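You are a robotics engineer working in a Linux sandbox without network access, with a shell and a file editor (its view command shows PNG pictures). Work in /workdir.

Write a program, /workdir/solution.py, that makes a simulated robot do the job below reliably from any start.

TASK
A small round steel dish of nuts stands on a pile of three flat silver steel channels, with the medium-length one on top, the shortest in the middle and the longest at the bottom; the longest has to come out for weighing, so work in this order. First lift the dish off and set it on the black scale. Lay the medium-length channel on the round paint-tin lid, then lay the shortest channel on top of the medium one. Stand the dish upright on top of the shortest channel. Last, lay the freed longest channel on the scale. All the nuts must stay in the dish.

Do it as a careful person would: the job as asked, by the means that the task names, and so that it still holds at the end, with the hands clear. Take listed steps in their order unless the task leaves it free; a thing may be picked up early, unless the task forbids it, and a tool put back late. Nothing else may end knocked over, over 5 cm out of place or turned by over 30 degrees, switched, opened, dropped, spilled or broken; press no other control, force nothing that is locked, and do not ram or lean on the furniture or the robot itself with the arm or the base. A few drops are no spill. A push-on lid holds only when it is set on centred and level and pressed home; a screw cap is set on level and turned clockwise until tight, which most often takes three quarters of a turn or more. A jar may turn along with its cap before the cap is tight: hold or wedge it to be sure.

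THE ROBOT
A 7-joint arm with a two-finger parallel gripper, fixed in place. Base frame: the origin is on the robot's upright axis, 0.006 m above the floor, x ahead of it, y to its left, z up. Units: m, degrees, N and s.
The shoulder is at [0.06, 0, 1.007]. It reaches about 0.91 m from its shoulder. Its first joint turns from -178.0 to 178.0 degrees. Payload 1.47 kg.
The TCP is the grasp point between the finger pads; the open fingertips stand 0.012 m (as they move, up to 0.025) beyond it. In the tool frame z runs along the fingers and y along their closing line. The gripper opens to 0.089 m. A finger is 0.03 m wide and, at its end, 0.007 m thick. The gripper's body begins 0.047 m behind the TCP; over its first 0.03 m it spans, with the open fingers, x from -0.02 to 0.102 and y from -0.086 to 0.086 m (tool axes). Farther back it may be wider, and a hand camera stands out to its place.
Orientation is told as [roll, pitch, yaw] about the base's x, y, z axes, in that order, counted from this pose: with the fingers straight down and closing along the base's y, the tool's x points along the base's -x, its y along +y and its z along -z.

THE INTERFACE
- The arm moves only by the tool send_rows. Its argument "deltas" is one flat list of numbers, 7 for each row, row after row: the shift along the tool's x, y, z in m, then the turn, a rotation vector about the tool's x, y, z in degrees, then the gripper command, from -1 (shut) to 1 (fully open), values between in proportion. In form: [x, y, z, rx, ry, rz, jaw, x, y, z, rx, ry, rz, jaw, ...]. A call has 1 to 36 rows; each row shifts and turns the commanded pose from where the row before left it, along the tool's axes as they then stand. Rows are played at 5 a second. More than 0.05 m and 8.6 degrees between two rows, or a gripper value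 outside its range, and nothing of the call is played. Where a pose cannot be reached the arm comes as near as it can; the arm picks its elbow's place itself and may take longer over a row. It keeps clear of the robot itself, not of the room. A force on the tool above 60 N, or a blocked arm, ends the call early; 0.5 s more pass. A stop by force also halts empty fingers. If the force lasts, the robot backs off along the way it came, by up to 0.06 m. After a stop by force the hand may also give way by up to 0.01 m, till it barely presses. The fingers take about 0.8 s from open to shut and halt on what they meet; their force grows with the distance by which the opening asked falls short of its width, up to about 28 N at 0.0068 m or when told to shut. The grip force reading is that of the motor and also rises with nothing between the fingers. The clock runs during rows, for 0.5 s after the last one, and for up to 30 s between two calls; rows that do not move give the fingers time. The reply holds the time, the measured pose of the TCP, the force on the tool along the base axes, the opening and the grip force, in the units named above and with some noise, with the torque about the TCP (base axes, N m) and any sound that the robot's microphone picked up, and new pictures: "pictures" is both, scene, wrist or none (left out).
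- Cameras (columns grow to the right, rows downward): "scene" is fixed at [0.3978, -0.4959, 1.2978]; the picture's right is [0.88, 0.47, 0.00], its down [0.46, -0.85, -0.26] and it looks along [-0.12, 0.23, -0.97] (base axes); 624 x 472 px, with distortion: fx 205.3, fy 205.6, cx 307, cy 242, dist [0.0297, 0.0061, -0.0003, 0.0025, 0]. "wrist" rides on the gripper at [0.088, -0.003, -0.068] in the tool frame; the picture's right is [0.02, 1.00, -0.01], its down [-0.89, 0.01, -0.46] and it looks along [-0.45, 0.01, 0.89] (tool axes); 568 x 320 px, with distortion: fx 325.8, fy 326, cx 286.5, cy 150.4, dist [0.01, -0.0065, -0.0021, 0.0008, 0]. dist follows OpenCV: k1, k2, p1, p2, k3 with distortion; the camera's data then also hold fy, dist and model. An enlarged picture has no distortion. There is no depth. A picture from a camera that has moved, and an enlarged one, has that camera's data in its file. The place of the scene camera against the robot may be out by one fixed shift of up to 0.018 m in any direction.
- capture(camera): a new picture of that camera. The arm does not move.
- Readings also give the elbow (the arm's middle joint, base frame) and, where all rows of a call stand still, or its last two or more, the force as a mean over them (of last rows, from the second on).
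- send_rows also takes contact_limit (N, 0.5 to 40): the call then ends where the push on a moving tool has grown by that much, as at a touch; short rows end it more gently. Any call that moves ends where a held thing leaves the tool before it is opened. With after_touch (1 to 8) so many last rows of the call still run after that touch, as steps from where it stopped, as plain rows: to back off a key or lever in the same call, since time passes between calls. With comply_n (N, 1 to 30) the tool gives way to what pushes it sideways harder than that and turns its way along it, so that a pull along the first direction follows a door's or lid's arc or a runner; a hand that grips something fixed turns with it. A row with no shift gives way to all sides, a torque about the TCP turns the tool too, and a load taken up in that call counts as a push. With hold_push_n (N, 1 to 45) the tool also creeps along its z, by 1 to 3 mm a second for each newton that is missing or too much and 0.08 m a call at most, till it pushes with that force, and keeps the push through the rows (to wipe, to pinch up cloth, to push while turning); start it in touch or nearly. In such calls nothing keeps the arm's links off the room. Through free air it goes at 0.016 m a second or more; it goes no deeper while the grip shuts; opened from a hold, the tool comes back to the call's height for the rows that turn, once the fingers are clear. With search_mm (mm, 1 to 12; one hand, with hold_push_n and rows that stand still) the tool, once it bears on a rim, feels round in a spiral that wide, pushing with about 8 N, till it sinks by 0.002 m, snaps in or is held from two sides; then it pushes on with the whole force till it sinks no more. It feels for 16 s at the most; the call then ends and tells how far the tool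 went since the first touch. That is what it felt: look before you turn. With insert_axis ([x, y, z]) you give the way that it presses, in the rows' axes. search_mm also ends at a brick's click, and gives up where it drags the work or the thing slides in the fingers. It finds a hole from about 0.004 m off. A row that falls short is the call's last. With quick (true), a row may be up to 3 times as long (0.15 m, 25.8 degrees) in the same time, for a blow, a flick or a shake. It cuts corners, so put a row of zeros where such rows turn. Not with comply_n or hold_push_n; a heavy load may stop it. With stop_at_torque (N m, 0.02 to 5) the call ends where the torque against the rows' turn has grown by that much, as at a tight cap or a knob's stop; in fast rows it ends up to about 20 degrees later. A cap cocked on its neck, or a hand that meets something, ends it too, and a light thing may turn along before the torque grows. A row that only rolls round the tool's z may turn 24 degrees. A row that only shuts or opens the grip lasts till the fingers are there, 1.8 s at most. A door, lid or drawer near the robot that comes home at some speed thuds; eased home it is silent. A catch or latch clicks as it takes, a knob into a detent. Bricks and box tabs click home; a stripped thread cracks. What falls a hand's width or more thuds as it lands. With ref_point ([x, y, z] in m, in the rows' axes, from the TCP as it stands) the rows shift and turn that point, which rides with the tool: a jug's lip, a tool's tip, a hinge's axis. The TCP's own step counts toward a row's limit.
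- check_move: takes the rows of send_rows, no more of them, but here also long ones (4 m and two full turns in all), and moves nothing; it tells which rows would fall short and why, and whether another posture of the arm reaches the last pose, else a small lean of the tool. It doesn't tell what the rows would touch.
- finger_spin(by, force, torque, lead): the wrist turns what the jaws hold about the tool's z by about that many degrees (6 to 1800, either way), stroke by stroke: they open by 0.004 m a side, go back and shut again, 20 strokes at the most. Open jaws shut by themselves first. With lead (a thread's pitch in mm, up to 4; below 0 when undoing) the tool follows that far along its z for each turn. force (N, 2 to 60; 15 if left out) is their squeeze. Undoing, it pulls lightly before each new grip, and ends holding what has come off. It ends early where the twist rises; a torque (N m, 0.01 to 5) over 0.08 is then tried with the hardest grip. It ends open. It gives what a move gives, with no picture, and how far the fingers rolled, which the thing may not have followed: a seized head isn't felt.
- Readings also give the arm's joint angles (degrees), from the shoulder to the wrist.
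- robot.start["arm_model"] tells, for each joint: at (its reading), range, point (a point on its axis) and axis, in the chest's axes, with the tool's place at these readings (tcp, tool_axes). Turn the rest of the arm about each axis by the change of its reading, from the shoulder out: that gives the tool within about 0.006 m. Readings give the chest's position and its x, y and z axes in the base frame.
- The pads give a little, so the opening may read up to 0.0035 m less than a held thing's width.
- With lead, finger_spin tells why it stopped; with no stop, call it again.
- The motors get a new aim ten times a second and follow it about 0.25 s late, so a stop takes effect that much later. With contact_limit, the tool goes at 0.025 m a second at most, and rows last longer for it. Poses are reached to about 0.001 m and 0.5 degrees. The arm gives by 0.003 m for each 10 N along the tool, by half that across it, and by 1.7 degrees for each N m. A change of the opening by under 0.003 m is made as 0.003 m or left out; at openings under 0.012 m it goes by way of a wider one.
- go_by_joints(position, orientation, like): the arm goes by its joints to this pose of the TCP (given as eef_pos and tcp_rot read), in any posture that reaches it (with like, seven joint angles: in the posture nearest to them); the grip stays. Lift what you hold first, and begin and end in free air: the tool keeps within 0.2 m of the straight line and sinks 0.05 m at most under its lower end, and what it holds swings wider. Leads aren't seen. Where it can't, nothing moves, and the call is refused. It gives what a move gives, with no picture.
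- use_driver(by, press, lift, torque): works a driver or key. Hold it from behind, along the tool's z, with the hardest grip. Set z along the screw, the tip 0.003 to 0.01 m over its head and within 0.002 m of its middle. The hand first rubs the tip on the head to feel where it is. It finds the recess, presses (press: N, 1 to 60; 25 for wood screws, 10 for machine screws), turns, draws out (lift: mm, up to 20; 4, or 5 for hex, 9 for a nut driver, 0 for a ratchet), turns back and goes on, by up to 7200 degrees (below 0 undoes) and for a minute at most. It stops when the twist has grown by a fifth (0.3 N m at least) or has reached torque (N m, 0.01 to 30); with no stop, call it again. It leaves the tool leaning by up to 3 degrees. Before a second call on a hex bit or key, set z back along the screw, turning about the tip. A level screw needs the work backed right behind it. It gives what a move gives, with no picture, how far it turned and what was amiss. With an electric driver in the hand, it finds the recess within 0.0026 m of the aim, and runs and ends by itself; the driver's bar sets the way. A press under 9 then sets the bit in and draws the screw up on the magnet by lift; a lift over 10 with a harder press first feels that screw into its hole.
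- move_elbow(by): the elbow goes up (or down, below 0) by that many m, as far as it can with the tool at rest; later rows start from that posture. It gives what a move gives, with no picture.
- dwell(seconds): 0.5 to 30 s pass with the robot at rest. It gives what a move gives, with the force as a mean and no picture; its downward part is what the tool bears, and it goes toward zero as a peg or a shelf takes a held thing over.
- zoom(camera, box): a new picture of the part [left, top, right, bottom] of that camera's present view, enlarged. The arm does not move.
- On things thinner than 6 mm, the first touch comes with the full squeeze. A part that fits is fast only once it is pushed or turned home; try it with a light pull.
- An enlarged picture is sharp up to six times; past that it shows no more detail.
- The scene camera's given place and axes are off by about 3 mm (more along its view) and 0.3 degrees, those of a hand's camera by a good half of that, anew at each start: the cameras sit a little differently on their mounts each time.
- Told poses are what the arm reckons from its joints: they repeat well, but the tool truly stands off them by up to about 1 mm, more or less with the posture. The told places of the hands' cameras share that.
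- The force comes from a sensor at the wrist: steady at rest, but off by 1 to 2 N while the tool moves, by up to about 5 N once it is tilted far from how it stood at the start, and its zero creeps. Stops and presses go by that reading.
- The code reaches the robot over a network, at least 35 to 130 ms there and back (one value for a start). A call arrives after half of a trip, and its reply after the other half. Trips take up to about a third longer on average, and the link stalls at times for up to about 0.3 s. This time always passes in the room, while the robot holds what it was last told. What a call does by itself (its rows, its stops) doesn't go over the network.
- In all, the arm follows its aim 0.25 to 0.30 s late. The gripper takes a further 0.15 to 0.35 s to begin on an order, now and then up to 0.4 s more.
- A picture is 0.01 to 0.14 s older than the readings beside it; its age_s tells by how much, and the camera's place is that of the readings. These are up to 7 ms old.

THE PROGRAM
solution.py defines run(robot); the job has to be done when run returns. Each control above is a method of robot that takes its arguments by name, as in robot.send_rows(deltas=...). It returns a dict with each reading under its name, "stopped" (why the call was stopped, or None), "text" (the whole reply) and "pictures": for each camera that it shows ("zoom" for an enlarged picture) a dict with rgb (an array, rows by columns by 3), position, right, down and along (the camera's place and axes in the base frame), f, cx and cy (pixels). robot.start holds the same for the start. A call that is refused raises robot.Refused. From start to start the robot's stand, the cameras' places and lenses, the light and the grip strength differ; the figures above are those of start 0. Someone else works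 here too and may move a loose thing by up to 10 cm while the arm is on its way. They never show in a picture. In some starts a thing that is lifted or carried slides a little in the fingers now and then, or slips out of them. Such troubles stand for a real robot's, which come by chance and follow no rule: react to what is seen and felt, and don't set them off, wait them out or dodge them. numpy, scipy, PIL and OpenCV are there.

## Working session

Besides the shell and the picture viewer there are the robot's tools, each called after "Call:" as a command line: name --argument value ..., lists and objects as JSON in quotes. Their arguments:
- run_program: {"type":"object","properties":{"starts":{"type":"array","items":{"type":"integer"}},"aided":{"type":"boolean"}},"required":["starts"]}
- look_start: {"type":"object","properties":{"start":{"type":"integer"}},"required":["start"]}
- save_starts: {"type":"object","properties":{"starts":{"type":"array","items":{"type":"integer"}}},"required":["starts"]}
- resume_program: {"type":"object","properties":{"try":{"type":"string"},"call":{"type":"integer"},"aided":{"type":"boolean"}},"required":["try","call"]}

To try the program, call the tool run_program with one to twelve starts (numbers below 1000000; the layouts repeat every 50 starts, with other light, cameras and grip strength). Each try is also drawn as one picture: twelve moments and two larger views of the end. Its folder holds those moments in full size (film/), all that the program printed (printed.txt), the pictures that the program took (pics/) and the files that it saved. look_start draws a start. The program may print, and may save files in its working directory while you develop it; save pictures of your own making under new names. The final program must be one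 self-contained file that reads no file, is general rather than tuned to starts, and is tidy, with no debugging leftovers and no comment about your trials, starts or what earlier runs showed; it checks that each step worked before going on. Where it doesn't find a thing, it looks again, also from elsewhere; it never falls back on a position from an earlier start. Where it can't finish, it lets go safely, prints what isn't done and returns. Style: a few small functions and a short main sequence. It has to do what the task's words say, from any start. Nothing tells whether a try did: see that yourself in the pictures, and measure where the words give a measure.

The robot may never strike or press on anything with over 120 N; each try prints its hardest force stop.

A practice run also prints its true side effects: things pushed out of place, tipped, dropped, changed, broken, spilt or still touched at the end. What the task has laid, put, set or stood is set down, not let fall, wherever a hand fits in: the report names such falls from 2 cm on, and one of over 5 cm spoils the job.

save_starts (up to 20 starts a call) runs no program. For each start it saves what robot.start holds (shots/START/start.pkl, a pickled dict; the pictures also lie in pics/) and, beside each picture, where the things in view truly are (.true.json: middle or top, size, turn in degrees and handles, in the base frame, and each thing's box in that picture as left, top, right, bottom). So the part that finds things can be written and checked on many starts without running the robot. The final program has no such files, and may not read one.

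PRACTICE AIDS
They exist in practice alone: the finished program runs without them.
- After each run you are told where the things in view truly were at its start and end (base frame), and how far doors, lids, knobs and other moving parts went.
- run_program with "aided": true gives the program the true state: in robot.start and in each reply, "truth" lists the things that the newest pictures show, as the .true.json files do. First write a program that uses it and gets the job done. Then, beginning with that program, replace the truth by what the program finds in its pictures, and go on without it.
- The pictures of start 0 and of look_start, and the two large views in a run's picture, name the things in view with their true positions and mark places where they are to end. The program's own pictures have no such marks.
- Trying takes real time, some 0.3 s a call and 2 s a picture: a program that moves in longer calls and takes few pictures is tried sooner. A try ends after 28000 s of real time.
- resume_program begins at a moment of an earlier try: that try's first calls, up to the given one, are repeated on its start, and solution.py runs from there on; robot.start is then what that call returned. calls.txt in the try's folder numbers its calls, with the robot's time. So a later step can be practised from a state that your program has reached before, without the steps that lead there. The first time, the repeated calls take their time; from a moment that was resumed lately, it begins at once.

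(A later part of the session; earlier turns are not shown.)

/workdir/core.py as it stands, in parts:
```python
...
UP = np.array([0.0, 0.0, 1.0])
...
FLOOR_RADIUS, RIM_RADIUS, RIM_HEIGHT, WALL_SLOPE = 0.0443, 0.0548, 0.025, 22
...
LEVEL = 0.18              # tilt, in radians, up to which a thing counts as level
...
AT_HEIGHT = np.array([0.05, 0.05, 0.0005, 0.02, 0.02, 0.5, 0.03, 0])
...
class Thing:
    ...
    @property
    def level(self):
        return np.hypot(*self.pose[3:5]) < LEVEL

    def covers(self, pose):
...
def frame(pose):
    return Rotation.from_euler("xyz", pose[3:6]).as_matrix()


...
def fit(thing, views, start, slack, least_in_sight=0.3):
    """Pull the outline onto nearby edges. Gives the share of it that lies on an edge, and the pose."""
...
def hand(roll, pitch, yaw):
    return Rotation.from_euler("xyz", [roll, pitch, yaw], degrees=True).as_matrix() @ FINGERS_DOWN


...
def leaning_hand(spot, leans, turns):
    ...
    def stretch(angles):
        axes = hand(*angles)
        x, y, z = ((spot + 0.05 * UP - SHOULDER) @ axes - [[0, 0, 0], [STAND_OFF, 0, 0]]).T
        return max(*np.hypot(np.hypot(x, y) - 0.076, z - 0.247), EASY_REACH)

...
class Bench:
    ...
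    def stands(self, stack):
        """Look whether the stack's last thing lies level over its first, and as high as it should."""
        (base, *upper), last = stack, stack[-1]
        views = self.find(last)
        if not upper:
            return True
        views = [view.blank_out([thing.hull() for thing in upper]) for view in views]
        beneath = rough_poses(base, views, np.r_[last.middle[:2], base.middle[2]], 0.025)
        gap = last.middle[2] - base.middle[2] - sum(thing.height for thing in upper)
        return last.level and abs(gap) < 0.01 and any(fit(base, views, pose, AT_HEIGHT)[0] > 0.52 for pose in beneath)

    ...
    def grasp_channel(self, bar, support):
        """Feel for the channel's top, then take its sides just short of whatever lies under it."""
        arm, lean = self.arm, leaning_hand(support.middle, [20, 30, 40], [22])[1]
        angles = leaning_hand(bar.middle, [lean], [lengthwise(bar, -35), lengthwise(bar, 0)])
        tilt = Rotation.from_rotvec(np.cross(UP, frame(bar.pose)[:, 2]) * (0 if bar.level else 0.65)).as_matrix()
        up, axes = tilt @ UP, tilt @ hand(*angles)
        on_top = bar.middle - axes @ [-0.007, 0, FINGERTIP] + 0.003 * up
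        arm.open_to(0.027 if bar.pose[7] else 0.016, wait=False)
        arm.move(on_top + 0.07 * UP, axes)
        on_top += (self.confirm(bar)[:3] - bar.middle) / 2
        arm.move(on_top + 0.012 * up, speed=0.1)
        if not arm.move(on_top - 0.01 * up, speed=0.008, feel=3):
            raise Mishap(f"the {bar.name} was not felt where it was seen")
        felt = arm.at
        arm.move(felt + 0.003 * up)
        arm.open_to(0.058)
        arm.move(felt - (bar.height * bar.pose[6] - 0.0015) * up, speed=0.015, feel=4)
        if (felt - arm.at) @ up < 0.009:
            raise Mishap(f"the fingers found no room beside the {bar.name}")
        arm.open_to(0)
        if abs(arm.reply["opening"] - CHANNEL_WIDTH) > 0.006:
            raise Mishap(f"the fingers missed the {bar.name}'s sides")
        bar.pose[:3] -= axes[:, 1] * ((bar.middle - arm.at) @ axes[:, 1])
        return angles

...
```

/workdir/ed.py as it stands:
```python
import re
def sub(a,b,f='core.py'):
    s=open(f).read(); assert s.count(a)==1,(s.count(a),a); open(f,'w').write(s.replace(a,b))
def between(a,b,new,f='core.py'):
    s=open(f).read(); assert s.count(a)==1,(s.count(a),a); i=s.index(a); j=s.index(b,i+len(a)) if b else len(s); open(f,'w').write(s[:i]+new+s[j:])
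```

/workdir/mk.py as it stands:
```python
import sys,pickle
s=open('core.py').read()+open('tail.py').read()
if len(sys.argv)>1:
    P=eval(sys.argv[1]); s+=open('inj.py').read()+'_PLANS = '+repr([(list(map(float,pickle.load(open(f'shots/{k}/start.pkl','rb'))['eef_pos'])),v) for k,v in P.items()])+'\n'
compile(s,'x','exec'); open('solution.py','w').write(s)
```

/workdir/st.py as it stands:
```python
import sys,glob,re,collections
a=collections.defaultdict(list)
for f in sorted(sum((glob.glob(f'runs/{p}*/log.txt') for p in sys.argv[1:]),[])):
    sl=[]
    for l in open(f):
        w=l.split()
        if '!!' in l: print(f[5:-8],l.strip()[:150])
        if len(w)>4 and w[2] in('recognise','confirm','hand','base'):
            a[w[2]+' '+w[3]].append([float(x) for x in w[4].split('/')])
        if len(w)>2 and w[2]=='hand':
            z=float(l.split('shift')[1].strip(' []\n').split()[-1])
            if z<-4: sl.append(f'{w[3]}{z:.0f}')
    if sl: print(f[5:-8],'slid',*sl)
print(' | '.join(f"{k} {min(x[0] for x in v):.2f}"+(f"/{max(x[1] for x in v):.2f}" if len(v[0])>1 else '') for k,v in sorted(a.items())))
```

View /workdir/runs/021_start107/film.png

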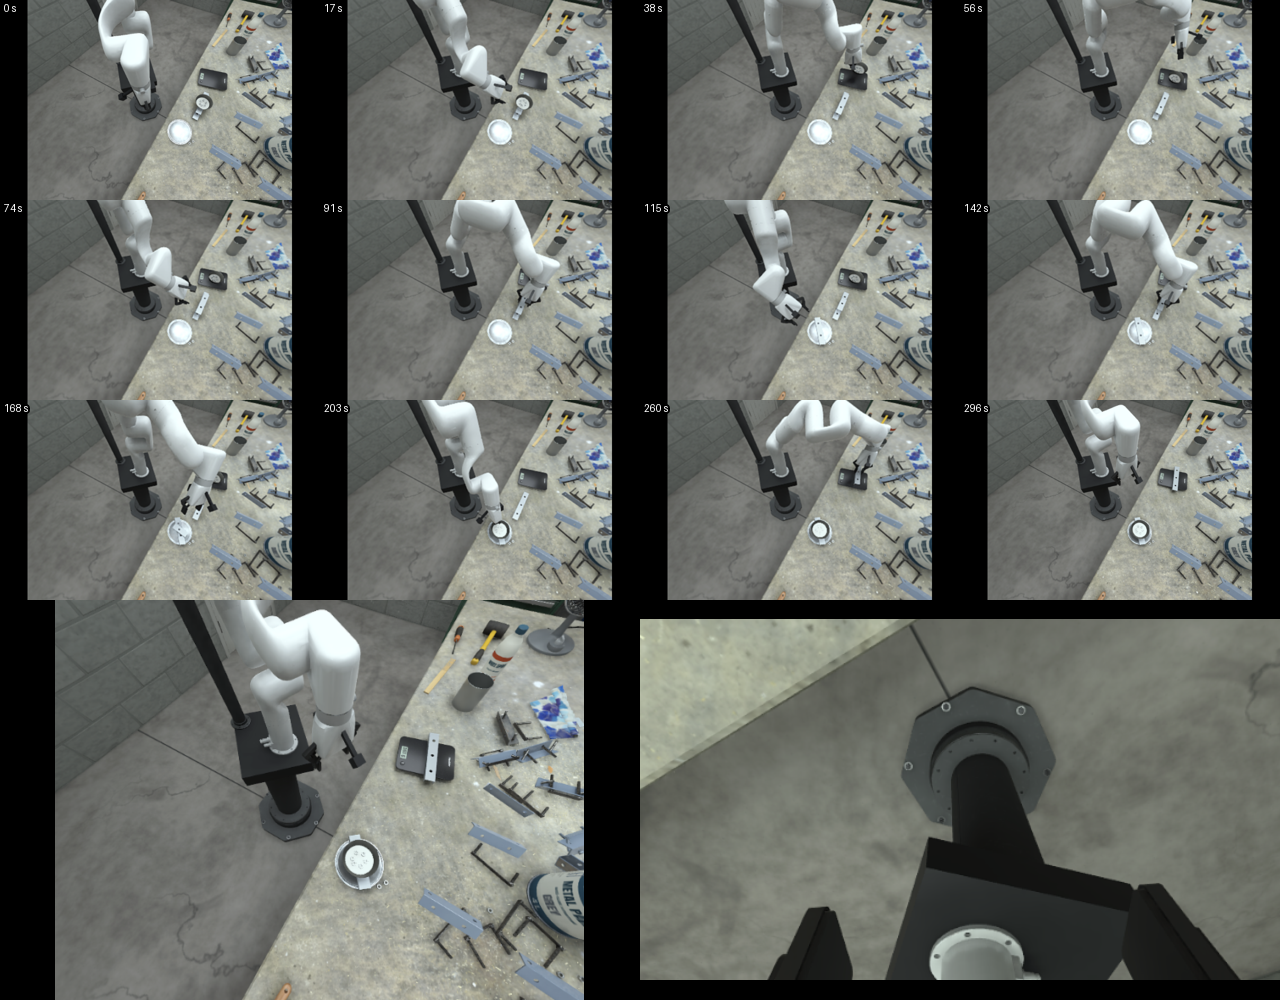

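Call:
run_program --starts '[102,104,105,106,108,109,112,113,115,119]'

```text
start 102: the program ran to its end; ended at 299 s after 134 calls; force stops 0; side effects: none; picture: runs/022_start102/film.png
truly, at the start (base frame, m): nut dish middle [0.449, -0.536, 0.816], turned -138.0 degrees; parts scale pan top [0.644, -0.373, 0.771], turned -129.0 degrees; punched channel middle [0.449, -0.536, 0.793], turned -138.0 degrees; paint tin lid middle [0.243, -0.721, 0.759], turned -116.0 degrees; punched channel middle [0.449, -0.536, 0.761], turned -138.0 degrees
truly, at the end (base frame, m): nut dish middle [0.243, -0.715, 0.809], turned -156.0 degrees; parts scale pan top [0.644, -0.373, 0.771], turned -129.0 degrees; punched channel middle [0.245, -0.716, 0.77], turned -97.0 degrees; paint tin lid middle [0.243, -0.721, 0.759], turned -116.0 degrees; punched channel middle [0.644, -0.372, 0.779], turned -112.0 degrees; parts scale tare button middle [0.529, -0.349, 0.772], slid to -0.0 (shut 0.0, open 0.002); nut middle [0.241, -0.694, 0.801], turned 166.0 degrees
truly, parts that move: parts scale tare button slides from 0 (shut) to 2 (open) mm: -0 at the start, -0 to -0 on the way, -0 at the end

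start 104: the program ran to its end; ended at 298 s after 134 calls; force stops 0; side effects: none; picture: runs/022_start104/film.png
truly, at the start (base frame, m): nut dish middle [0.435, -0.441, 0.815], turned -131.0 degrees; parts scale pan top [0.613, -0.255, 0.771], turned -111.0 degrees; punched channel middle [0.435, -0.441, 0.793], turned -131.0 degrees; paint tin lid middle [0.253, -0.674, 0.759], turned -157.0 degrees; punched channel middle [0.435, -0.441, 0.777], turned -131.0 degrees; punched channel middle [0.435, -0.441, 0.761], turned -131.0 degrees; nut middle [0.414, -0.442, 0.808], turned -146.0 degrees; nut middle [0.424, -0.423, 0.808], turned -169.0 degrees; nut middle [0.421, -0.457, 0.808], turned 99.0 degrees; nut middle [0.446, -0.423, 0.808], turned 168.0 degrees; nut middle [0.443, -0.46, 0.808], turned 122.0 degrees; nut middle [0.456, -0.443, 0.808], turned 145.0 degrees
truly, at the end (base frame, m): nut dish middle [0.255, -0.669, 0.808], turned -157.0 degrees; parts scale pan top [0.613, -0.255, 0.771], turned -111.0 degrees; punched channel middle [0.254, -0.671, 0.77], turned -96.0 degrees; paint tin lid middle [0.254, -0.675, 0.759], turned -157.0 degrees; punched channel middle [0.613, -0.257, 0.779], turned -112.0 degrees; parts scale tare button middle [0.496, -0.268, 0.772], slid to -0.0 (shut 0.0, open 0.002); nut middle [0.247, -0.65, 0.801], turned 166.0 degrees; nut middle [0.233, -0.661, 0.8], turned -171.0 degrees; nut middle [0.268, -0.658, 0.802], turned 142.0 degrees; nut middle [0.233, -0.677, 0.8], turned 73.0 degrees; nut middle [0.267, -0.681, 0.801], turned 119.0 degrees; nut middle [0.251, -0.69, 0.801], turned 96.0 degrees
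truly, parts that move: parts scale tare button slides from 0 (shut) to 2 (open) mm: -0 at the start, -0 to -0 on the way, -0 at the end

start 105: the program ran to its end; ended at 304 s after 134 calls; force stops 0; side effects: none; picture: runs/022_start105/film.png
truly, at the start (base frame, m): nut dish middle [0.434, -0.515, 0.832], turned -136.0 degrees; parts scale pan top [0.614, -0.362, 0.788], turned -153.0 degrees; punched channel middle [0.434, -0.515, 0.81], turned -136.0 degrees; paint tin lid middle [0.245, -0.733, 0.776], turned -81.0 degrees; punched channel middle [0.434, -0.515, 0.794], turned -136.0 degrees; punched channel middle [0.434, -0.515, 0.778], turned -136.0 degrees; parts scale tare button middle [0.518, -0.295, 0.789], slid to -0.0 (shut 0.0, open 0.002); nut middle [0.424, -0.496, 0.825], turned -174.0 degrees; nut middle [0.446, -0.498, 0.825], turned 163.0 degrees; nut middle [0.413, -0.514, 0.825], turned -151.0 degrees; nut middle [0.454, -0.518, 0.825], turned 140.0 degrees; parts scale middle [0.606, -0.346, 0.779], turned -153.0 degrees; nut middle [0.418, -0.529, 0.825], turned 94.0 degrees; nut middle [0.44, -0.535, 0.825], turned 117.0 degrees
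truly, at the end (base frame, m): nut dish middle [0.245, -0.729, 0.826], turned -153.0 degrees; parts scale pan top [0.614, -0.362, 0.788], turned -153.0 degrees; punched channel middle [0.245, -0.729, 0.787], turned -97.0 degrees; paint tin lid middle [0.245, -0.734, 0.776], turned -81.0 degrees; punched channel middle [0.614, -0.363, 0.796], turned -118.0 degrees
truly, parts that move: parts scale tare button slides from 0 (shut) to 2 (open) mm: -0 at the start, -0 to -0 on the way, -0 at the end

start 106: the program ran to its end; ended at 363 s after 156 calls; force stops 0; side effects: none; picture: runs/022_start106/film.png
truly, at the start (base frame, m): nut dish middle [0.439, -0.437, 0.83], turned -137.0 degrees; parts scale pan top [0.649, -0.272, 0.785], turned -122.0 degrees; punched channel middle [0.439, -0.437, 0.807], turned -137.0 degrees; paint tin lid middle [0.205, -0.625, 0.772], turned -113.0 degrees; punched channel middle [0.439, -0.437, 0.775], turned -137.0 degrees; parts scale tare button middle [0.531, -0.263, 0.786], slid to -0.0 (shut 0.0, open 0.002); parts scale middle [0.633, -0.263, 0.776], turned -122.0 degrees
truly, at the end (base frame, m): nut dish middle [0.2, -0.616, 0.822], turned -160.0 degrees; parts scale pan top [0.649, -0.272, 0.785], turned -122.0 degrees; punched channel middle [0.204, -0.62, 0.783], turned -99.0 degrees; paint tin lid middle [0.205, -0.626, 0.772], turned -113.0 degrees; punched channel middle [0.647, -0.273, 0.793], turned -122.0 degrees; nut middle [0.193, -0.633, 0.815], turned 97.0 degrees; parts scale tare button middle [0.531, -0.263, 0.786], slid to -0.0 (shut 0.0, open 0.002)
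truly, parts that move: parts scale tare button slides from 0 (shut) to 2 (open) mm: -0 at the start, -0 to -0 on the way, -0 at the end
Moving the dish: stopped in row 7: the held thing left the tool; the commanded pose is now the measured one

start 108: the program ran to its end; ended at 301 s after 134 calls; force stops 0; side effects: none; picture: runs/022_start108/film.png
truly, at the start (base frame, m): nut dish middle [0.432, -0.54, 0.819], turned -142.0 degrees; parts scale pan top [0.631, -0.393, 0.774], turned -139.0 degrees; punched channel middle [0.432, -0.54, 0.796], turned -142.0 degrees; paint tin lid middle [0.228, -0.74, 0.763], turned -159.0 degrees; punched channel middle [0.432, -0.54, 0.78], turned -142.0 degrees; punched channel middle [0.432, -0.54, 0.764], turned -142.0 degrees; parts scale tare button middle [0.521, -0.352, 0.775], slid to -0.0 (shut 0.0, open 0.002); parts scale middle [0.619, -0.38, 0.765], turned -139.0 degrees; nut middle [0.425, -0.52, 0.811], turned -180.0 degrees
truly, at the end (base frame, m): nut dish middle [0.228, -0.731, 0.812], turned -158.0 degrees; parts scale pan top [0.631, -0.393, 0.774], turned -139.0 degrees; punched channel middle [0.228, -0.733, 0.774], turned -99.0 degrees; paint tin lid middle [0.228, -0.74, 0.762], turned -159.0 degrees; punched channel middle [0.631, -0.393, 0.782], turned -122.0 degrees; parts scale tare button middle [0.521, -0.352, 0.775], slid to -0.0 (shut 0.0, open 0.002); nut middle [0.225, -0.709, 0.805], turned 163.0 degrees
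truly, parts that move: parts scale tare button slides from 0 (shut) to 2 (open) mm: -0 at the start, -0 to -0 on the way, -0 at the end

start 109: the program ran to its end; ended at 298 s after 138 calls; force stops 0; side effects: none; picture: runs/022_start109/film.png
truly, at the start (base frame, m): nut dish middle [0.438, -0.505, 0.82], turned -139.0 degrees; parts scale pan top [0.636, -0.355, 0.776], turned -121.0 degrees; punched channel middle [0.438, -0.505, 0.798], turned -139.0 degrees; paint tin lid middle [0.286, -0.675, 0.764], turned -166.0 degrees; punched channel middle [0.438, -0.505, 0.782], turned -139.0 degrees; punched channel middle [0.438, -0.505, 0.766], turned -139.0 degrees; nut middle [0.43, -0.485, 0.813], turned -177.0 degrees; parts scale tare button middle [0.519, -0.348, 0.777], slid to -0.0 (shut 0.0, open 0.002); nut middle [0.452, -0.489, 0.813], turned 160.0 degrees; nut middle [0.417, -0.503, 0.813], turned -154.0 degrees; nut middle [0.422, -0.518, 0.813], turned 91.0 degrees; nut middle [0.459, -0.509, 0.813], turned 137.0 degrees; nut middle [0.443, -0.525, 0.813], turned 114.0 degrees; parts scale middle [0.621, -0.346, 0.767], turned -121.0 degrees
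truly, at the end (base frame, m): nut dish middle [0.281, -0.669, 0.813], turned -148.0 degrees; parts scale pan top [0.636, -0.355, 0.776], turned -121.0 degrees; punched channel middle [0.284, -0.668, 0.775], turned -93.0 degrees; paint tin lid middle [0.286, -0.675, 0.764], turned -166.0 degrees; punched channel middle [0.636, -0.354, 0.784], turned -121.0 degrees; parts scale tare button middle [0.519, -0.348, 0.777], slid to -0.0 (shut 0.0, open 0.002); nut middle [0.277, -0.648, 0.805], turned 175.0 degrees; nut middle [0.298, -0.655, 0.805], turned 152.0 degrees; nut middle [0.261, -0.664, 0.806], turned -161.0 degrees; nut middle [0.263, -0.679, 0.806], turned 84.0 degrees; nut middle [0.301, -0.676, 0.806], turned 129.0 degrees; nut middle [0.281, -0.689, 0.807], turned 103.0 degrees
truly, parts that move: parts scale tare button slides from 0 (shut) to 2 (open) mm: -0 at the start, -0 to -0 on the way, -0 at the end

start 112: the program ran to its end; ended at 291 s after 134 calls; force stops 0; side effects: none; picture: runs/022_start112/film.png
truly, at the start (base frame, m): nut dish middle [0.479, -0.475, 0.818], turned -138.0 degrees; parts scale pan top [0.676, -0.33, 0.773], turned -133.0 degrees; punched channel middle [0.479, -0.475, 0.795], turned -138.0 degrees; paint tin lid middle [0.268, -0.582, 0.759], turned -114.0 degrees; punched channel middle [0.479, -0.475, 0.779], turned -138.0 degrees; punched channel middle [0.479, -0.475, 0.763], turned -138.0 degrees; nut middle [0.458, -0.474, 0.811], turned -153.0 degrees; nut middle [0.471, -0.456, 0.811], turned -176.0 degrees; nut middle [0.463, -0.489, 0.811], turned 92.0 degrees; nut middle [0.492, -0.459, 0.811], turned 161.0 degrees; nut middle [0.485, -0.496, 0.811], turned 115.0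 degrees; nut middle [0.5, -0.48, 0.811], turned 138.0 degrees
truly, at the end (base frame, m): nut dish middle [0.268, -0.578, 0.808], turned -154.0 degrees; parts scale pan top [0.676, -0.33, 0.773], turned -133.0 degrees; punched channel middle [0.269, -0.577, 0.77], turned -92.0 degrees; paint tin lid middle [0.268, -0.582, 0.759], turned -114.0 degrees; punched channel middle [0.675, -0.33, 0.781], turned -98.0 degrees; nut middle [0.265, -0.557, 0.801], turned 168.0 degrees; nut middle [0.248, -0.571, 0.801], turned -169.0 degrees; nut middle [0.285, -0.565, 0.801], turned 145.0 degrees; nut middle [0.248, -0.586, 0.801], turned 76.0 degrees; nut middle [0.287, -0.587, 0.801], turned 123.0 degrees; nut middle [0.267, -0.598, 0.801], turned 99.0 degrees; parts scale tare button middle [0.562, -0.299, 0.774], slid to -0.0 (shut 0.0, open 0.002)
truly, parts that move: parts scale tare button slides from 0 (shut) to 2 (open) mm: -0 at the start, -0 to -0 on the way, -0 at the end

start 113: the program ran to its end; ended at 303 s after 134 calls; force stops 0; side effects: none; picture: runs/022_start113/film.png
truly, at the start (base frame, m): nut dish middle [0.459, -0.497, 0.828], turned -134.0 degrees; parts scale pan top [0.658, -0.334, 0.784], turned -134.0 degrees; punched channel middle [0.459, -0.497, 0.806], turned -134.0 degrees; paint tin lid middle [0.229, -0.693, 0.771], turned -79.0 degrees; punched channel middle [0.459, -0.497, 0.79], turned -134.0 degrees; punched channel middle [0.459, -0.497, 0.774], turned -134.0 degrees; parts scale tare button middle [0.545, -0.3, 0.785], slid to -0.0 (shut 0.0, open 0.002); nut middle [0.449, -0.478, 0.821], turned -172.0 degrees; nut middle [0.471, -0.48, 0.821], turned 165.0 degrees; nut middle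 [0.438, -0.497, 0.821], turned -149.0 degrees; nut middle [0.48, -0.5, 0.821], turned 142.0 degrees; nut middle [0.445, -0.512, 0.821], turned 96.0 degrees; nut middle [0.466, -0.517, 0.821], turned 119.0 degrees; parts scale middle [0.645, -0.321, 0.775], turned -134.0 degrees
truly, at the end (base frame, m): nut dish middle [0.232, -0.687, 0.821], turned -155.0 degrees; parts scale pan top [0.658, -0.334, 0.784], turned -134.0 degrees; punched channel middle [0.229, -0.688, 0.782], turned -98.0 degrees; paint tin lid middle [0.229, -0.693, 0.771], turned -79.0 degrees; punched channel middle [0.658, -0.333, 0.792], turned -118.0 degrees; nut middle [0.229, -0.666, 0.813], turned 166.0 degrees; nut middle [0.211, -0.679, 0.813], turned -171.0 degrees; nut middle [0.249, -0.675, 0.814], turned 144.0 degrees; nut middle [0.211, -0.695, 0.813], turned 73.0 degrees; parts scale tare button middle [0.545, -0.3, 0.785], slid to -0.0 (shut 0.0, open 0.002); nut middle [0.249, -0.698, 0.814], turned 120.0 degrees; nut middle [0.229, -0.708, 0.814], turned 97.0 degrees
truly, parts that move: parts scale tare button slides from 0 (shut) to 2 (open) mm: -0 at the start, -0 to -0 on the way, -0 at the end

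start 115: the program ran to its end; ended at 295 s after 134 calls; force stops 0; side effects: none; picture: runs/022_start115/film.png
truly, at the start (base frame, m): nut dish middle [0.462, -0.425, 0.821], turned -130.0 degrees; parts scale pan top [0.625, -0.237, 0.776], turned -114.0 degrees; punched channel middle [0.462, -0.425, 0.798], turned -130.0 degrees; paint tin lid middle [0.315, -0.64, 0.765], turned 174.0 degrees; punched channel middle [0.462, -0.425, 0.782], turned -130.0 degrees; punched channel middle [0.462, -0.425, 0.766], turned -130.0 degrees; parts scale tare button middle [0.507, -0.246, 0.778], slid to -0.0 (shut 0.0, open 0.002); nut middle [0.473, -0.407, 0.814], turned 169.0 degrees; nut middle [0.451, -0.408, 0.814], turned -168.0 degrees; parts scale middle [0.608, -0.23, 0.767], turned -114.0 degrees; nut middle [0.483, -0.427, 0.814], turned 146.0 degrees; nut middle [0.441, -0.427, 0.814], turned -145.0 degrees; nut middle [0.448, -0.442, 0.814], turned 100.0 degrees; nut middle [0.47, -0.445, 0.814], turned 123.0 degrees
truly, at the end (base frame, m): nut dish middle [0.312, -0.636, 0.815], turned -148.0 degrees; parts scale pan top [0.625, -0.237, 0.776], turned -114.0 degrees; punched channel middle [0.314, -0.634, 0.776], turned -90.0 degrees; paint tin lid middle [0.315, -0.64, 0.765], turned 174.0 degrees; punched channel middle [0.312, -0.634, 0.792], turned -45.0 degrees; punched channel middle [0.624, -0.239, 0.784], turned -114.0 degrees; parts scale tare button middle [0.507, -0.246, 0.778], slid to -0.0 (shut 0.0, open 0.002); nut middle [0.307, -0.616, 0.806], turned 173.0 degrees; nut middle [0.29, -0.63, 0.807], turned -164.0 degrees; nut middle [0.328, -0.622, 0.807], turned 151.0 degrees; nut middle [0.293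, -0.646, 0.807], turned 81.0 degrees; nut middle [0.33, -0.644, 0.808], turned 127.0 degrees; nut middle [0.312, -0.657, 0.808], turned 103.0 degrees
truly, parts that move: parts scale tare button slides from 0 (shut) to 2 (open) mm: -0 at the start, -0 to -0 on the way, -0 at the end

start 119: the program ran to its end; ended at 289 s after 134 calls; force stops 0; side effects: none; picture: runs/022_start119/film.png
truly, at the start (base frame, m): nut dish middle [0.409, -0.525, 0.814], turned -142.0 degrees; parts scale pan top [0.6, -0.386, 0.769], turned -150.0 degrees; punched channel middle [0.409, -0.525, 0.791], turned -142.0 degrees; paint tin lid middle [0.203, -0.733, 0.757], turned -87.0 degrees; punched channel middle [0.409, -0.525, 0.775], turned -142.0 degrees; punched channel middle [0.409, -0.525, 0.759], turned -142.0 degrees; nut middle [0.388, -0.523, 0.806], turned -157.0 degrees; nut middle [0.402, -0.506, 0.806], turned -180.0 degrees; nut middle [0.393, -0.538, 0.806], turned 88.0 degrees; nut middle [0.423, -0.51, 0.806], turned 157.0 degrees; nut middle [0.413, -0.546, 0.806], turned 111.0 degrees; nut middle [0.429, -0.531, 0.806], turned 134.0 degrees
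truly, at the end (base frame, m): nut dish middle [0.205, -0.726, 0.807], turned -161.0 degrees; parts scale pan top [0.6, -0.386, 0.769], turned -150.0 degrees; punched channel middle [0.203, -0.726, 0.769], turned -101.0 degrees; paint tin lid middle [0.203, -0.733, 0.757], turned -87.0 degrees; punched channel middle [0.6, -0.384, 0.777], turned -132.0 degrees; parts scale tare button middle [0.5, -0.324, 0.77], slid to -0.0 (shut 0.0, open 0.002); nut middle [0.204, -0.705, 0.8], turned 160.0 degrees
truly, parts that move: parts scale tare button slides from 0 (shut) to 2 (open) mm: -0 at the start, -0 to -0 on the way, -0 at the end
```

```bash
cd /workdir && python3 st.py 022; grep "recognise S" runs/022*/log.txt | awk '{printf "%s ", $6}'; echo; grep -h "stands" runs/022*/log.txt | awk '{print $NF}' | sort -n | sed -n '1p;$p'
```

```text
022_start104 slid S-6
022_start105 slid L-5
022_start106 201.2 #90 !! send_rows ['stopped in row 7: the held thing left the tool; the commanded pose is now the measured one'] [-38.5, 10.4, 0.2, 130.7, -1.1, 
022_start112 slid M-5
base lid 0.80 | base scale 0.88 | confirm L 0.98 | confirm M 0.82 | confirm S 0.88 | confirm dish 0.92 | confirm lid 1.00 | confirm scale 0.99 | hand L 0.93 | hand M 0.70 | hand S 0.65 | recognise L 0.98/0.84 | recognise M 0.88/0.73 | recognise S 0.74/0.70 | recognise dish 1.00/0.83 | recognise lid 0.90/0.69 | recognise scale 0.92/0.79
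0.95/0.66 0.80/0.67 0.94/0.67 0.80/0.67 0.91/0.65 0.74/0.61 0.96/0.65 0.81/0.65 0.83/0.70 0.92/0.67 0.80/0.62 0.91/0.65 0.83/0.63 0.90/0.65 0.81/0.65 0.95/0.65 0.76/0.66 0.94/0.65 0.85/0.67 0.94/0.67 0.87/0.67 
-1.8
3.1
```

```bash
cd /workdir && cut -c1-170 runs/022_start106/log.txt | awk '$1>180 && $1<285'; sed -n 84,95p runs/022_start106/calls.txt | cut -c1-200; cat runs/022_start106/printed.txt | cut -c1-200
```

```text
 186.7 #83 recognise dish 1.00/0.83 at [ 0.6473 -0.2675  0.7871] yaw -0.0 tilt 0.3 size 1.006 1.3s
 191.9 #85 confirm dish 1.00 at [ 0.6495 -0.2691  0.787 ] yaw -0.0 tilt 0.1 size 1.006 shift [ 2.2 -1.6 -0.1]
 201.2 #90 !! send_rows ['stopped in row 7: the held thing left the tool; the commanded pose is now the measured one'] [-38.5, 10.4, 0.2, 130.7, -1.1, 16.7, 92.6]
 215.5 #97 recognise S 0.83/0.70 at [ 0.2035 -0.6191  0.8069] yaw 305.8 tilt 1.7 size 1.009 4.8s
 215.5 #97 base lid 0.95 at [ 0.2057 -0.6252  0.7745] yaw 0.1 tilt 1.3 size 1.004
 215.5 #97 stands ['lid', 'M', 'S'] gap 0.7
 228.4 #101 recognise dish 1.00/0.57 at [ 0.5622 -0.3321  0.7862] yaw 0.0 tilt 2.3 size 1.008 1.5s
 238.5 #105 recognise dish 1.00/0.76 at [ 0.5618 -0.3323  0.7867] yaw -0.0 tilt 2.2 size 1.005 1.5s
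 244.0 #107 confirm dish 1.00 at [ 0.5632 -0.3344  0.7869] yaw -0.0 tilt 2.0 size 1.005 shift [ 1.4 -2.1  0.1]
 256.1 #113 confirm S 0.88 at [ 0.2021 -0.6213  0.8077] yaw 306.3 tilt 1.6 size 1.010 shift [-1.4 -2.2  0.9]
 261.2 #115 touch [0.1856, -0.5614, 0.8455] [0.0, -0.6, 0.6] 0.0056
 275.3 #122 recognise dish 1.00/0.71 at [ 0.2017 -0.616   0.8094] yaw 0.0 tilt 1.8 size 1.007 1.3s
 275.3 #122 base lid 0.97 at [ 0.2062 -0.6254  0.7744] yaw 0.1 tilt 0.7 size 1.005
 275.3 #122 stands ['lid', 'M', 'S', 'dish'] gap -0.8
84 191.0 s send_rows
85 191.9 s send_rows
86 193.4 s send_rows
87 196.0 s send_rows
88 197.7 s send_rows
89 199.3 s send_rows
90 201.2 s send_rows
91 202.9 s send_rows
92 204.1 s send_rows
93 205.3 s send_rows
94 209.6 s go_by_joints
95 211.3 s send_rows
Moving the dish: stopped in row 7: the held thing left the tool; the commanded pose is now the measured one
```

View /workdir/runs/022_start106/film.png

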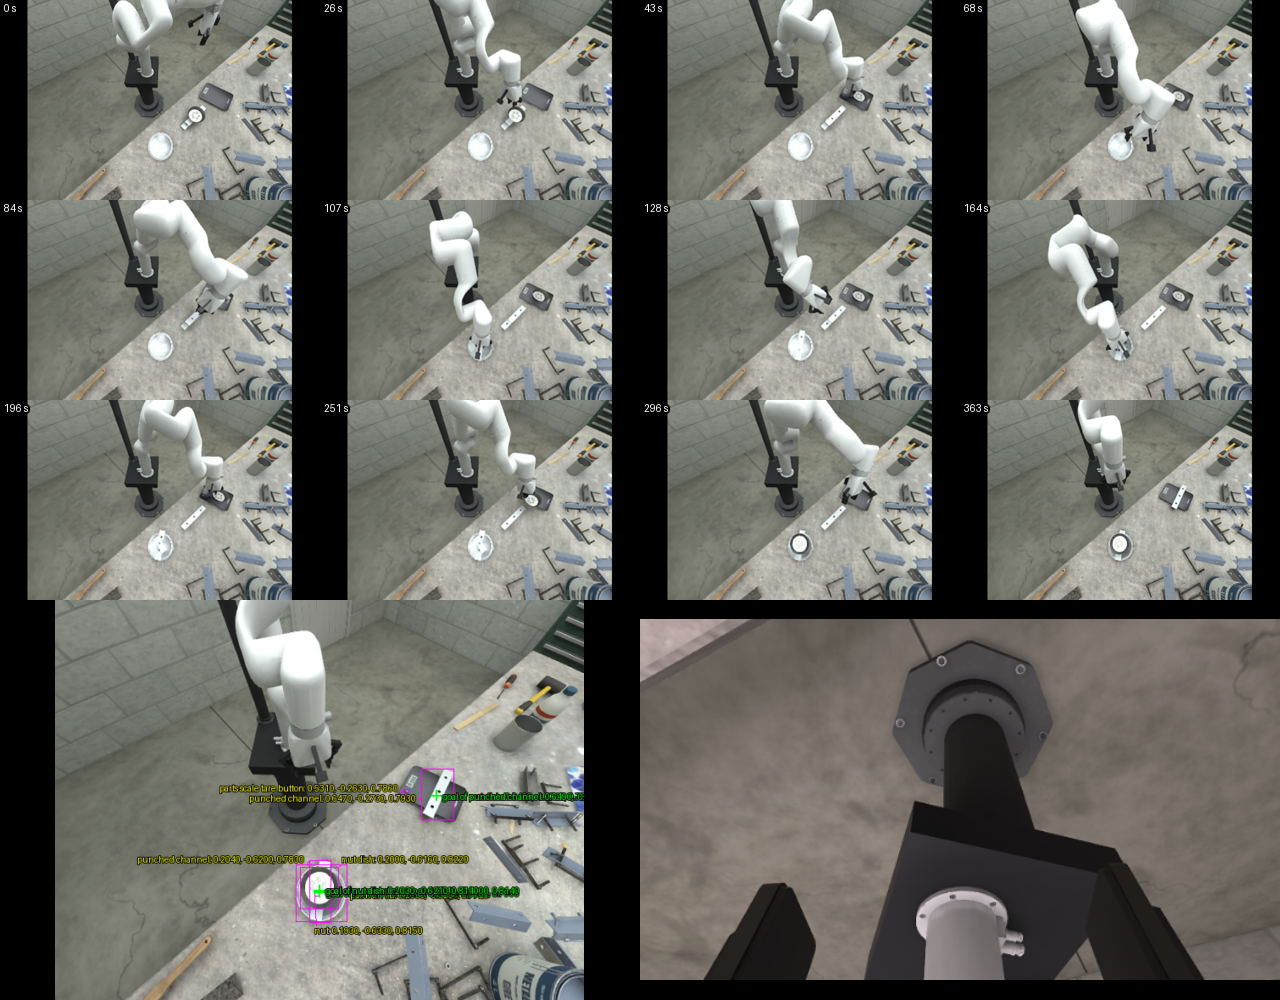

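```bash
cd /workdir && cp core.py core_v4.py && python3 - <<'E'
from ed import *
sub("""    def level(self):
        return np.hypot(*self.pose[3:5]) < LEVEL
""","""    def slant(self):
        return np.hypot(*self.pose[3:5])

    def tilt(self, share):
        \"\"\"The rotation from level to that share of the thing's slant.\"\"\"
        return Rotation.from_rotvec(share * np.cross(UP, frame(self.pose)[:, 2])).as_matrix()
""")
sub("""        return last.level and abs(gap) < 0.01 and any(fit(base, views, pose, AT_HEIGHT)[0] > 0.52 for pose in beneath)""",
"""        over_base = any(fit(base, views, pose, AT_HEIGHT)[0] > 0.52 for pose in beneath)
        return over_base and last.slant < LEVEL and abs(gap) < 0.01""")
sub("tilt = Rotation.from_rotvec(np.cross(UP, frame(bar.pose)[:, 2]) * (0 if bar.level else 0.65)).as_matrix()",
    "tilt = bar.tilt(0.65 if bar.slant > LEVEL else 0)")
sub("""        axes = hand(*angles)
        rim = dish.middle + dish.pose[6] * (RIM_RADIUS""","""        tilt = dish.tilt(1 if dish.slant > LEVEL / 2 else 0)
        axes = tilt @ hand(*angles)
        rim = dish.middle + dish.pose[6] * tilt @ (RIM_RADIUS""")
E
python3 mk.py "{52:[('drop','dish',1,0.11),('drop','dish',3,0.25)],58:[('drop','dish',1,0.17),('drop','dish',3,0.5)],61:[('drop','dish',1,0.145),('drop','dish',3,0.42)]}"; python3 recm.py 1 2 022_start106:275.3
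```

```text
(no output)
```

View /workdir/m.png

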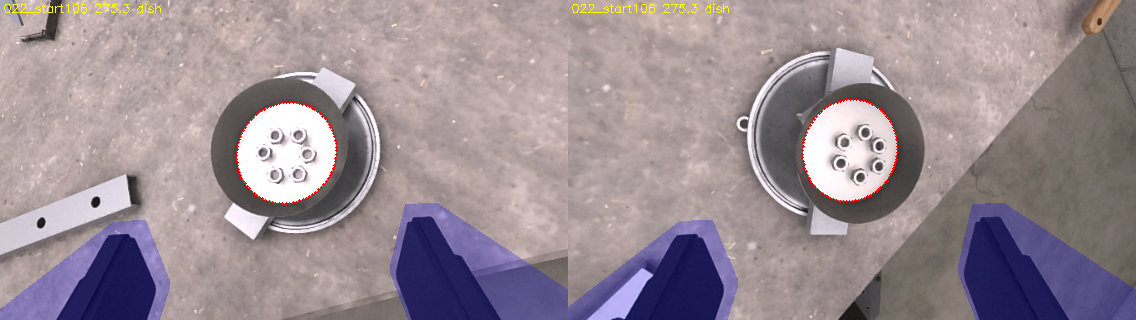

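Call:
run_program --starts '[52,58,61]' --aided true

```text
start 52: the program ran to its end; ended at 179 s after 74 calls; force stops 0; side effects: nut dish tipped; nut was pushed out of place; picture: runs/023_start52/film.png
truly, at the start (base frame, m): nut dish middle [0.449, -0.536, 0.816], turned -138.0 degrees; parts scale pan top [0.644, -0.373, 0.771], turned -129.0 degrees; punched channel middle [0.449, -0.536, 0.793], turned -138.0 degrees; paint tin lid middle [0.243, -0.721, 0.759], turned -116.0 degrees; punched channel middle [0.449, -0.536, 0.777], turned -138.0 degrees; punched channel middle [0.449, -0.536, 0.761], turned -138.0 degrees; nut middle [0.441, -0.517, 0.808], turned -176.0 degrees; nut middle [0.428, -0.535, 0.808], turned -153.0 degrees; nut middle [0.463, -0.52, 0.808], turned 161.0 degrees; parts scale tare button middle [0.529, -0.349, 0.772], slid to -0.0 (shut 0.0, open 0.002); nut middle [0.434, -0.55, 0.808], turned 92.0 degrees; nut middle [0.47, -0.54, 0.808], turned 138.0 degrees; nut middle [0.455, -0.556, 0.808], turned 115.0 degrees; parts scale middle [0.63, -0.361, 0.762], turned -129.0 degrees
truly, at the end (base frame, m): nut dish middle [0.541, -0.464, 0.793], turned -112.0 degrees; parts scale pan top [0.644, -0.373, 0.771], turned -129.0 degrees; punched channel middle [0.449, -0.536, 0.793], turned -138.0 degrees; paint tin lid middle [0.243, -0.721, 0.759], turned -116.0 degrees; punched channel middle [0.449, -0.536, 0.777], turned -138.0 degrees; punched channel middle [0.449, -0.536, 0.761], turned -138.0 degrees
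truly, parts that move: parts scale tare button slides from 0 (shut) to 2 (open) mm: -0 at the start, -0 to -0 on the way, -0 at the end
Moving the dish: injected drop
Moving the dish: the dish is no longer where it was
Moving the dish: the dish is no longer where it was
Moving the dish: the dish is no longer where it was
Stopped: the dish is not to be seen.
Not done: the dish on the scale.
Not done: the medium channel on the lid.
Not done: the shortest channel on the medium channel.
Not done: the dish on the shortest channel.
Not done: the longest channel on the scale.

start 58: the program ran to its end; ended at 493 s after 203 calls; force stops 0; side effects: nut was pushed out of place; nut was pushed out of place; picture: runs/023_start58/film.png
truly, at the start (base frame, m): nut dish middle [0.433, -0.54, 0.819], turned -142.0 degrees; parts scale pan top [0.631, -0.393, 0.774], turned -139.0 degrees; punched channel middle [0.433, -0.54, 0.796], turned -142.0 degrees; paint tin lid middle [0.228, -0.74, 0.763], turned -159.0 degrees; punched channel middle [0.433, -0.54, 0.78], turned -142.0 degrees; punched channel middle [0.433, -0.54, 0.764], turned -142.0 degrees; parts scale tare button middle [0.521, -0.352, 0.775], slid to -0.0 (shut 0.0, open 0.002); nut middle [0.425, -0.52, 0.811], turned -180.0 degrees; nut middle [0.412, -0.537, 0.811], turned -157.0 degrees; nut middle [0.447, -0.524, 0.811], turned 157.0 degrees; nut middle [0.416, -0.553, 0.811], turned 88.0 degrees; nut middle [0.453, -0.545, 0.811], turned 134.0 degrees; nut middle [0.437, -0.56, 0.811], turned 111.0 degrees; parts scale middle [0.619, -0.38, 0.765], turned -139.0 degrees
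truly, at the end (base frame, m): nut dish middle [0.229, -0.74, 0.812], turned -157.0 degrees; parts scale pan top [0.631, -0.393, 0.774], turned -139.0 degrees; punched channel middle [0.225, -0.735, 0.774], turned -100.0 degrees; paint tin lid middle [0.228, -0.74, 0.762], turned -159.0 degrees; punched channel middle [0.632, -0.395, 0.782], turned -122.0 degrees; parts scale tare button middle [0.521, -0.352, 0.775], slid to -0.0 (shut 0.0, open 0.002)
truly, parts that move: parts scale tare button slides from 0 (shut) to 2 (open) mm: -0 at the start, -0 to -0 on the way, -0 at the end
Moving the dish: injected drop
Moving the dish: injected drop

start 61: the program ran to its end; ended at 411 s after 172 calls; force stops 0; side effects: nut was pushed out of place; picture: runs/023_start61/film.png
truly, at the start (base frame, m): nut dish middle [0.492, -0.467, 0.827], turned -129.0 degrees; parts scale pan top [0.677, -0.29, 0.782], turned -114.0 degrees; punched channel middle [0.492, -0.467, 0.804], turned -129.0 degrees; paint tin lid middle [0.318, -0.717, 0.77], turned -174.0 degrees; punched channel middle [0.492, -0.467, 0.788], turned -129.0 degrees; punched channel middle [0.492, -0.467, 0.772], turned -129.0 degrees; nut middle [0.471, -0.469, 0.819], turned -144.0 degrees; nut middle [0.478, -0.483, 0.819], turned 101.0 degrees; nut middle [0.48, -0.449, 0.819], turned -167.0 degrees; nut middle [0.5, -0.486, 0.819], turned 124.0 degrees; nut middle [0.502, -0.449, 0.819], turned 170.0 degrees; nut middle [0.513, -0.468, 0.819], turned 147.0 degrees
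truly, at the end (base frame, m): nut dish middle [0.317, -0.712, 0.82], turned -142.0 degrees; parts scale pan top [0.677, -0.29, 0.782], turned -114.0 degrees; punched channel middle [0.317, -0.712, 0.781], turned -92.0 degrees; paint tin lid middle [0.317, -0.717, 0.77], turned -174.0 degrees; punched channel middle [0.676, -0.29, 0.79], turned -114.0 degrees; parts scale tare button middle [0.559, -0.298, 0.783], slid to -0.0 (shut 0.0, open 0.002)
truly, parts that move: parts scale tare button slides from 0 (shut) to 2 (open) mm: -0 at the start, -0 to -0 on the way, -0 at the end
Moving the dish: injected drop
Moving the dish: injected drop
```

```bash
cd /workdir && grep -e "recognise dish" -e "confirm dish" -e inject runs/023*/log.txt | sed 's/runs.023_start//; s/.log.txt//; s/dyaw 0.0//' | cut -c1-125
```

```text
52:  21.6 #8 recognise dish 1.00/0.72 err [ 0.9 -1.  -2. ]  tilt 0.7 size 1.005 (true tilt 0) 1.4s
52:  21.6 #8 !!inject ('drop', 'dish', 1, 0.11)
52:  26.9 #10 confirm dish 1.00 err [-1.1 -0.7 -2.9]  tilt 0.5 size 1.004 (true tilt 0) shift [-1.9  0.3 -0.9]
52:  63.0 #27 recognise dish 0.64/0.63 err [-12.4 -12.6 -22.3]  tilt 1.4 size 1.042 (true tilt 40) !! 1.5s
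52:  68.3 #29 confirm dish 0.29 err [ -8.3  -8.8 -22.8]  tilt 1.4 size 1.041 (true tilt 40) !! shift [ 4.1  3.8 -0.5]
52:  92.6 #39 recognise dish 0.55/0.63 err [-20.9 -14.1 -26.9]  tilt 7.5 size 1.058 (true tilt 40) !! 1.6s
52:  92.6 #39 !!inject ('drop', 'dish', 3, 0.25)
52:  98.2 #41 confirm dish 0.31 err [-24.4 -20.7 -27.2]  tilt 7.5 size 1.058 (true tilt 40) !! shift [-3.5 -6.6 -0.3]
52: 123.0 #51 recognise dish 0.53/0.57 err [-14.5 -18.2 -25.3]  tilt 7.3 size 1.044 (true tilt 40) !! 1.7s
52: 128.2 #53 confirm dish 0.29 err [-10.5 -12.  -25.9]  tilt 7.5 size 1.043 (true tilt 40) !! shift [ 4.   6.2 -0.6]
52: 152.7 #63 recognise dish 0.00/0.61 !!None 1.4s
58:  22.4 #8 recognise dish 1.00/0.66 err [-1.5  0.9 -2.4]  tilt 0.3 size 1.003 (true tilt 0) 1.5s
58:  22.4 #8 !!inject ('drop', 'dish', 1, 0.17)
58:  27.9 #10 confirm dish 1.00 err [-0.4  0.9 -3.5]  tilt 0.5 size 1.001 (true tilt 0) shift [ 1.1  0.  -1.1]
58:  65.9 #27 recognise dish 1.00/0.57 err [-1.   0.5 -1.1]  tilt 2.6 size 1.005 (true tilt 2) 1.4s
58:  71.5 #29 confirm dish 1.00 err [-0.2  0.9 -2.7]  tilt 2.3 size 1.002 (true tilt 2) shift [ 0.8  0.4 -1.6]
58: 103.5 #44 recognise dish 1.00/0.69 err [-1.4  0.  -2.2]  tilt 0.4 size 1.002 (true tilt 0) 1.5s
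58: 244.9 #102 recognise dish 1.00/0.72 err [-1.5  0.1 -2.2]  tilt 0.3 size 1.002 (true tilt 0) 1.4s
58: 244.9 #102 !!inject ('drop', 'dish', 3, 0.5)
58: 250.2 #104 confirm dish 0.98 err [-0.7  0.7 -3.4]  tilt 0.1 size 1.000 (true tilt 0) shift [ 0.9  0.6 -1.1]
58: 290.7 #121 recognise dish 0.00/0.45 !!None 1.4s
58: 305.4 #127 recognise dish 1.00/0.65 err [-1.1  1.3 -0.2]  tilt 3.0 size 1.005 (true tilt 0) 1.4s
58: 310.9 #129 confirm dish 0.90 err [ 0.6  0.8 -0.4]  tilt 3.0 size 1.005 (true tilt 0) shift [ 1.6 -0.5 -0.2]
58: 342.6 #144 recognise dish 0.99/0.79 err [-0.4  0.2 -1.9]  tilt 1.4 size 1.006 (true tilt 0) 1.4s
58: 366.1 #152 recognise dish 1.00/0.82 err [-0.6 -0.  -1.8]  tilt 1.2 size 1.004 (true tilt 0) 1.4s
58: 371.5 #154 confirm dish 0.93 err [-0.   0.5 -3.4]  tilt 1.0 size 1.002 (true tilt 0) shift [ 0.5  0.6 -1.5]
58: 404.1 #169 recognise dish 1.00/0.84 err [-0.3  1.7 -1.1]  tilt 3.0 size 1.003 (true tilt 2) 1.4s
58: 488.9 #202 recognise dish 1.00/0.78 err [-0.5  1.6 -1. ]  tilt 2.8 size 1.001 (true tilt 2) 1.3s
61:  21.9 #8 recognise dish 1.00/0.73 err [ 0.9  1.4 -2.8]  tilt 0.6 size 0.998 (true tilt 0) 1.5s
61:  21.9 #8 !!inject ('drop', 'dish', 1, 0.145)
61:  27.5 #10 confirm dish 0.91 err [ 2.2 -1.2 -3.5]  tilt 0.4 size 0.997 (true tilt 0) shift [ 1.3 -2.6 -0.7]
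61:  64.8 #27 recognise dish 1.00/0.61 err [ 1.   2.2 -2.3]  tilt 2.5 size 0.999 (true tilt 2) 1.5s
61:  70.3 #29 confirm dish 1.00 err [ 2.5 -0.5 -3.1]  tilt 2.3 size 0.998 (true tilt 2) shift [ 1.5 -2.8 -0.8]
61: 100.5 #44 recognise dish 1.00/0.76 err [ 1.   1.1 -2.6]  tilt 0.7 size 0.999 (true tilt 0) 1.5s
61: 240.1 #102 recognise dish 1.00/0.75 err [ 0.8  1.1 -3. ]  tilt 0.8 size 0.998 (true tilt 0) 1.4s
61: 240.1 #102 !!inject ('drop', 'dish', 3, 0.42)
61: 245.5 #104 confirm dish 1.00 err [ 3.4 -1.  -3.5]  tilt 0.4 size 0.997 (true tilt 0) shift [ 2.6 -2.1 -0.4]
61: 288.0 #121 recognise dish 0.97/0.68 err [ 3.7  3.9 -2.9]  tilt 8.9 size 1.014 (true tilt 13) 1.4s
61: 293.7 #123 confirm dish 0.92 err [ 4.1  1.  -3.7]  tilt 9.2 size 1.013 (true tilt 13) shift [ 0.4 -2.8 -0.7]
61: 324.6 #138 recognise dish 1.00/0.79 err [ 1.3  0.4 -2.4]  tilt 2.4 size 0.998 (true tilt 2) 1.3s
61: 407.4 #171 recognise dish 1.00/0.73 err [ 1.5  0.6 -2.6]  tilt 2.5 size 0.999 (true tilt 2) 1.4s
```

```bash
cd /workdir && python3 recm.py 0.55 4 023_start52:63.0 023_start58:65.9,305.4,488.9 023_start61:64.8,407.4
```

```text
(no output)
```

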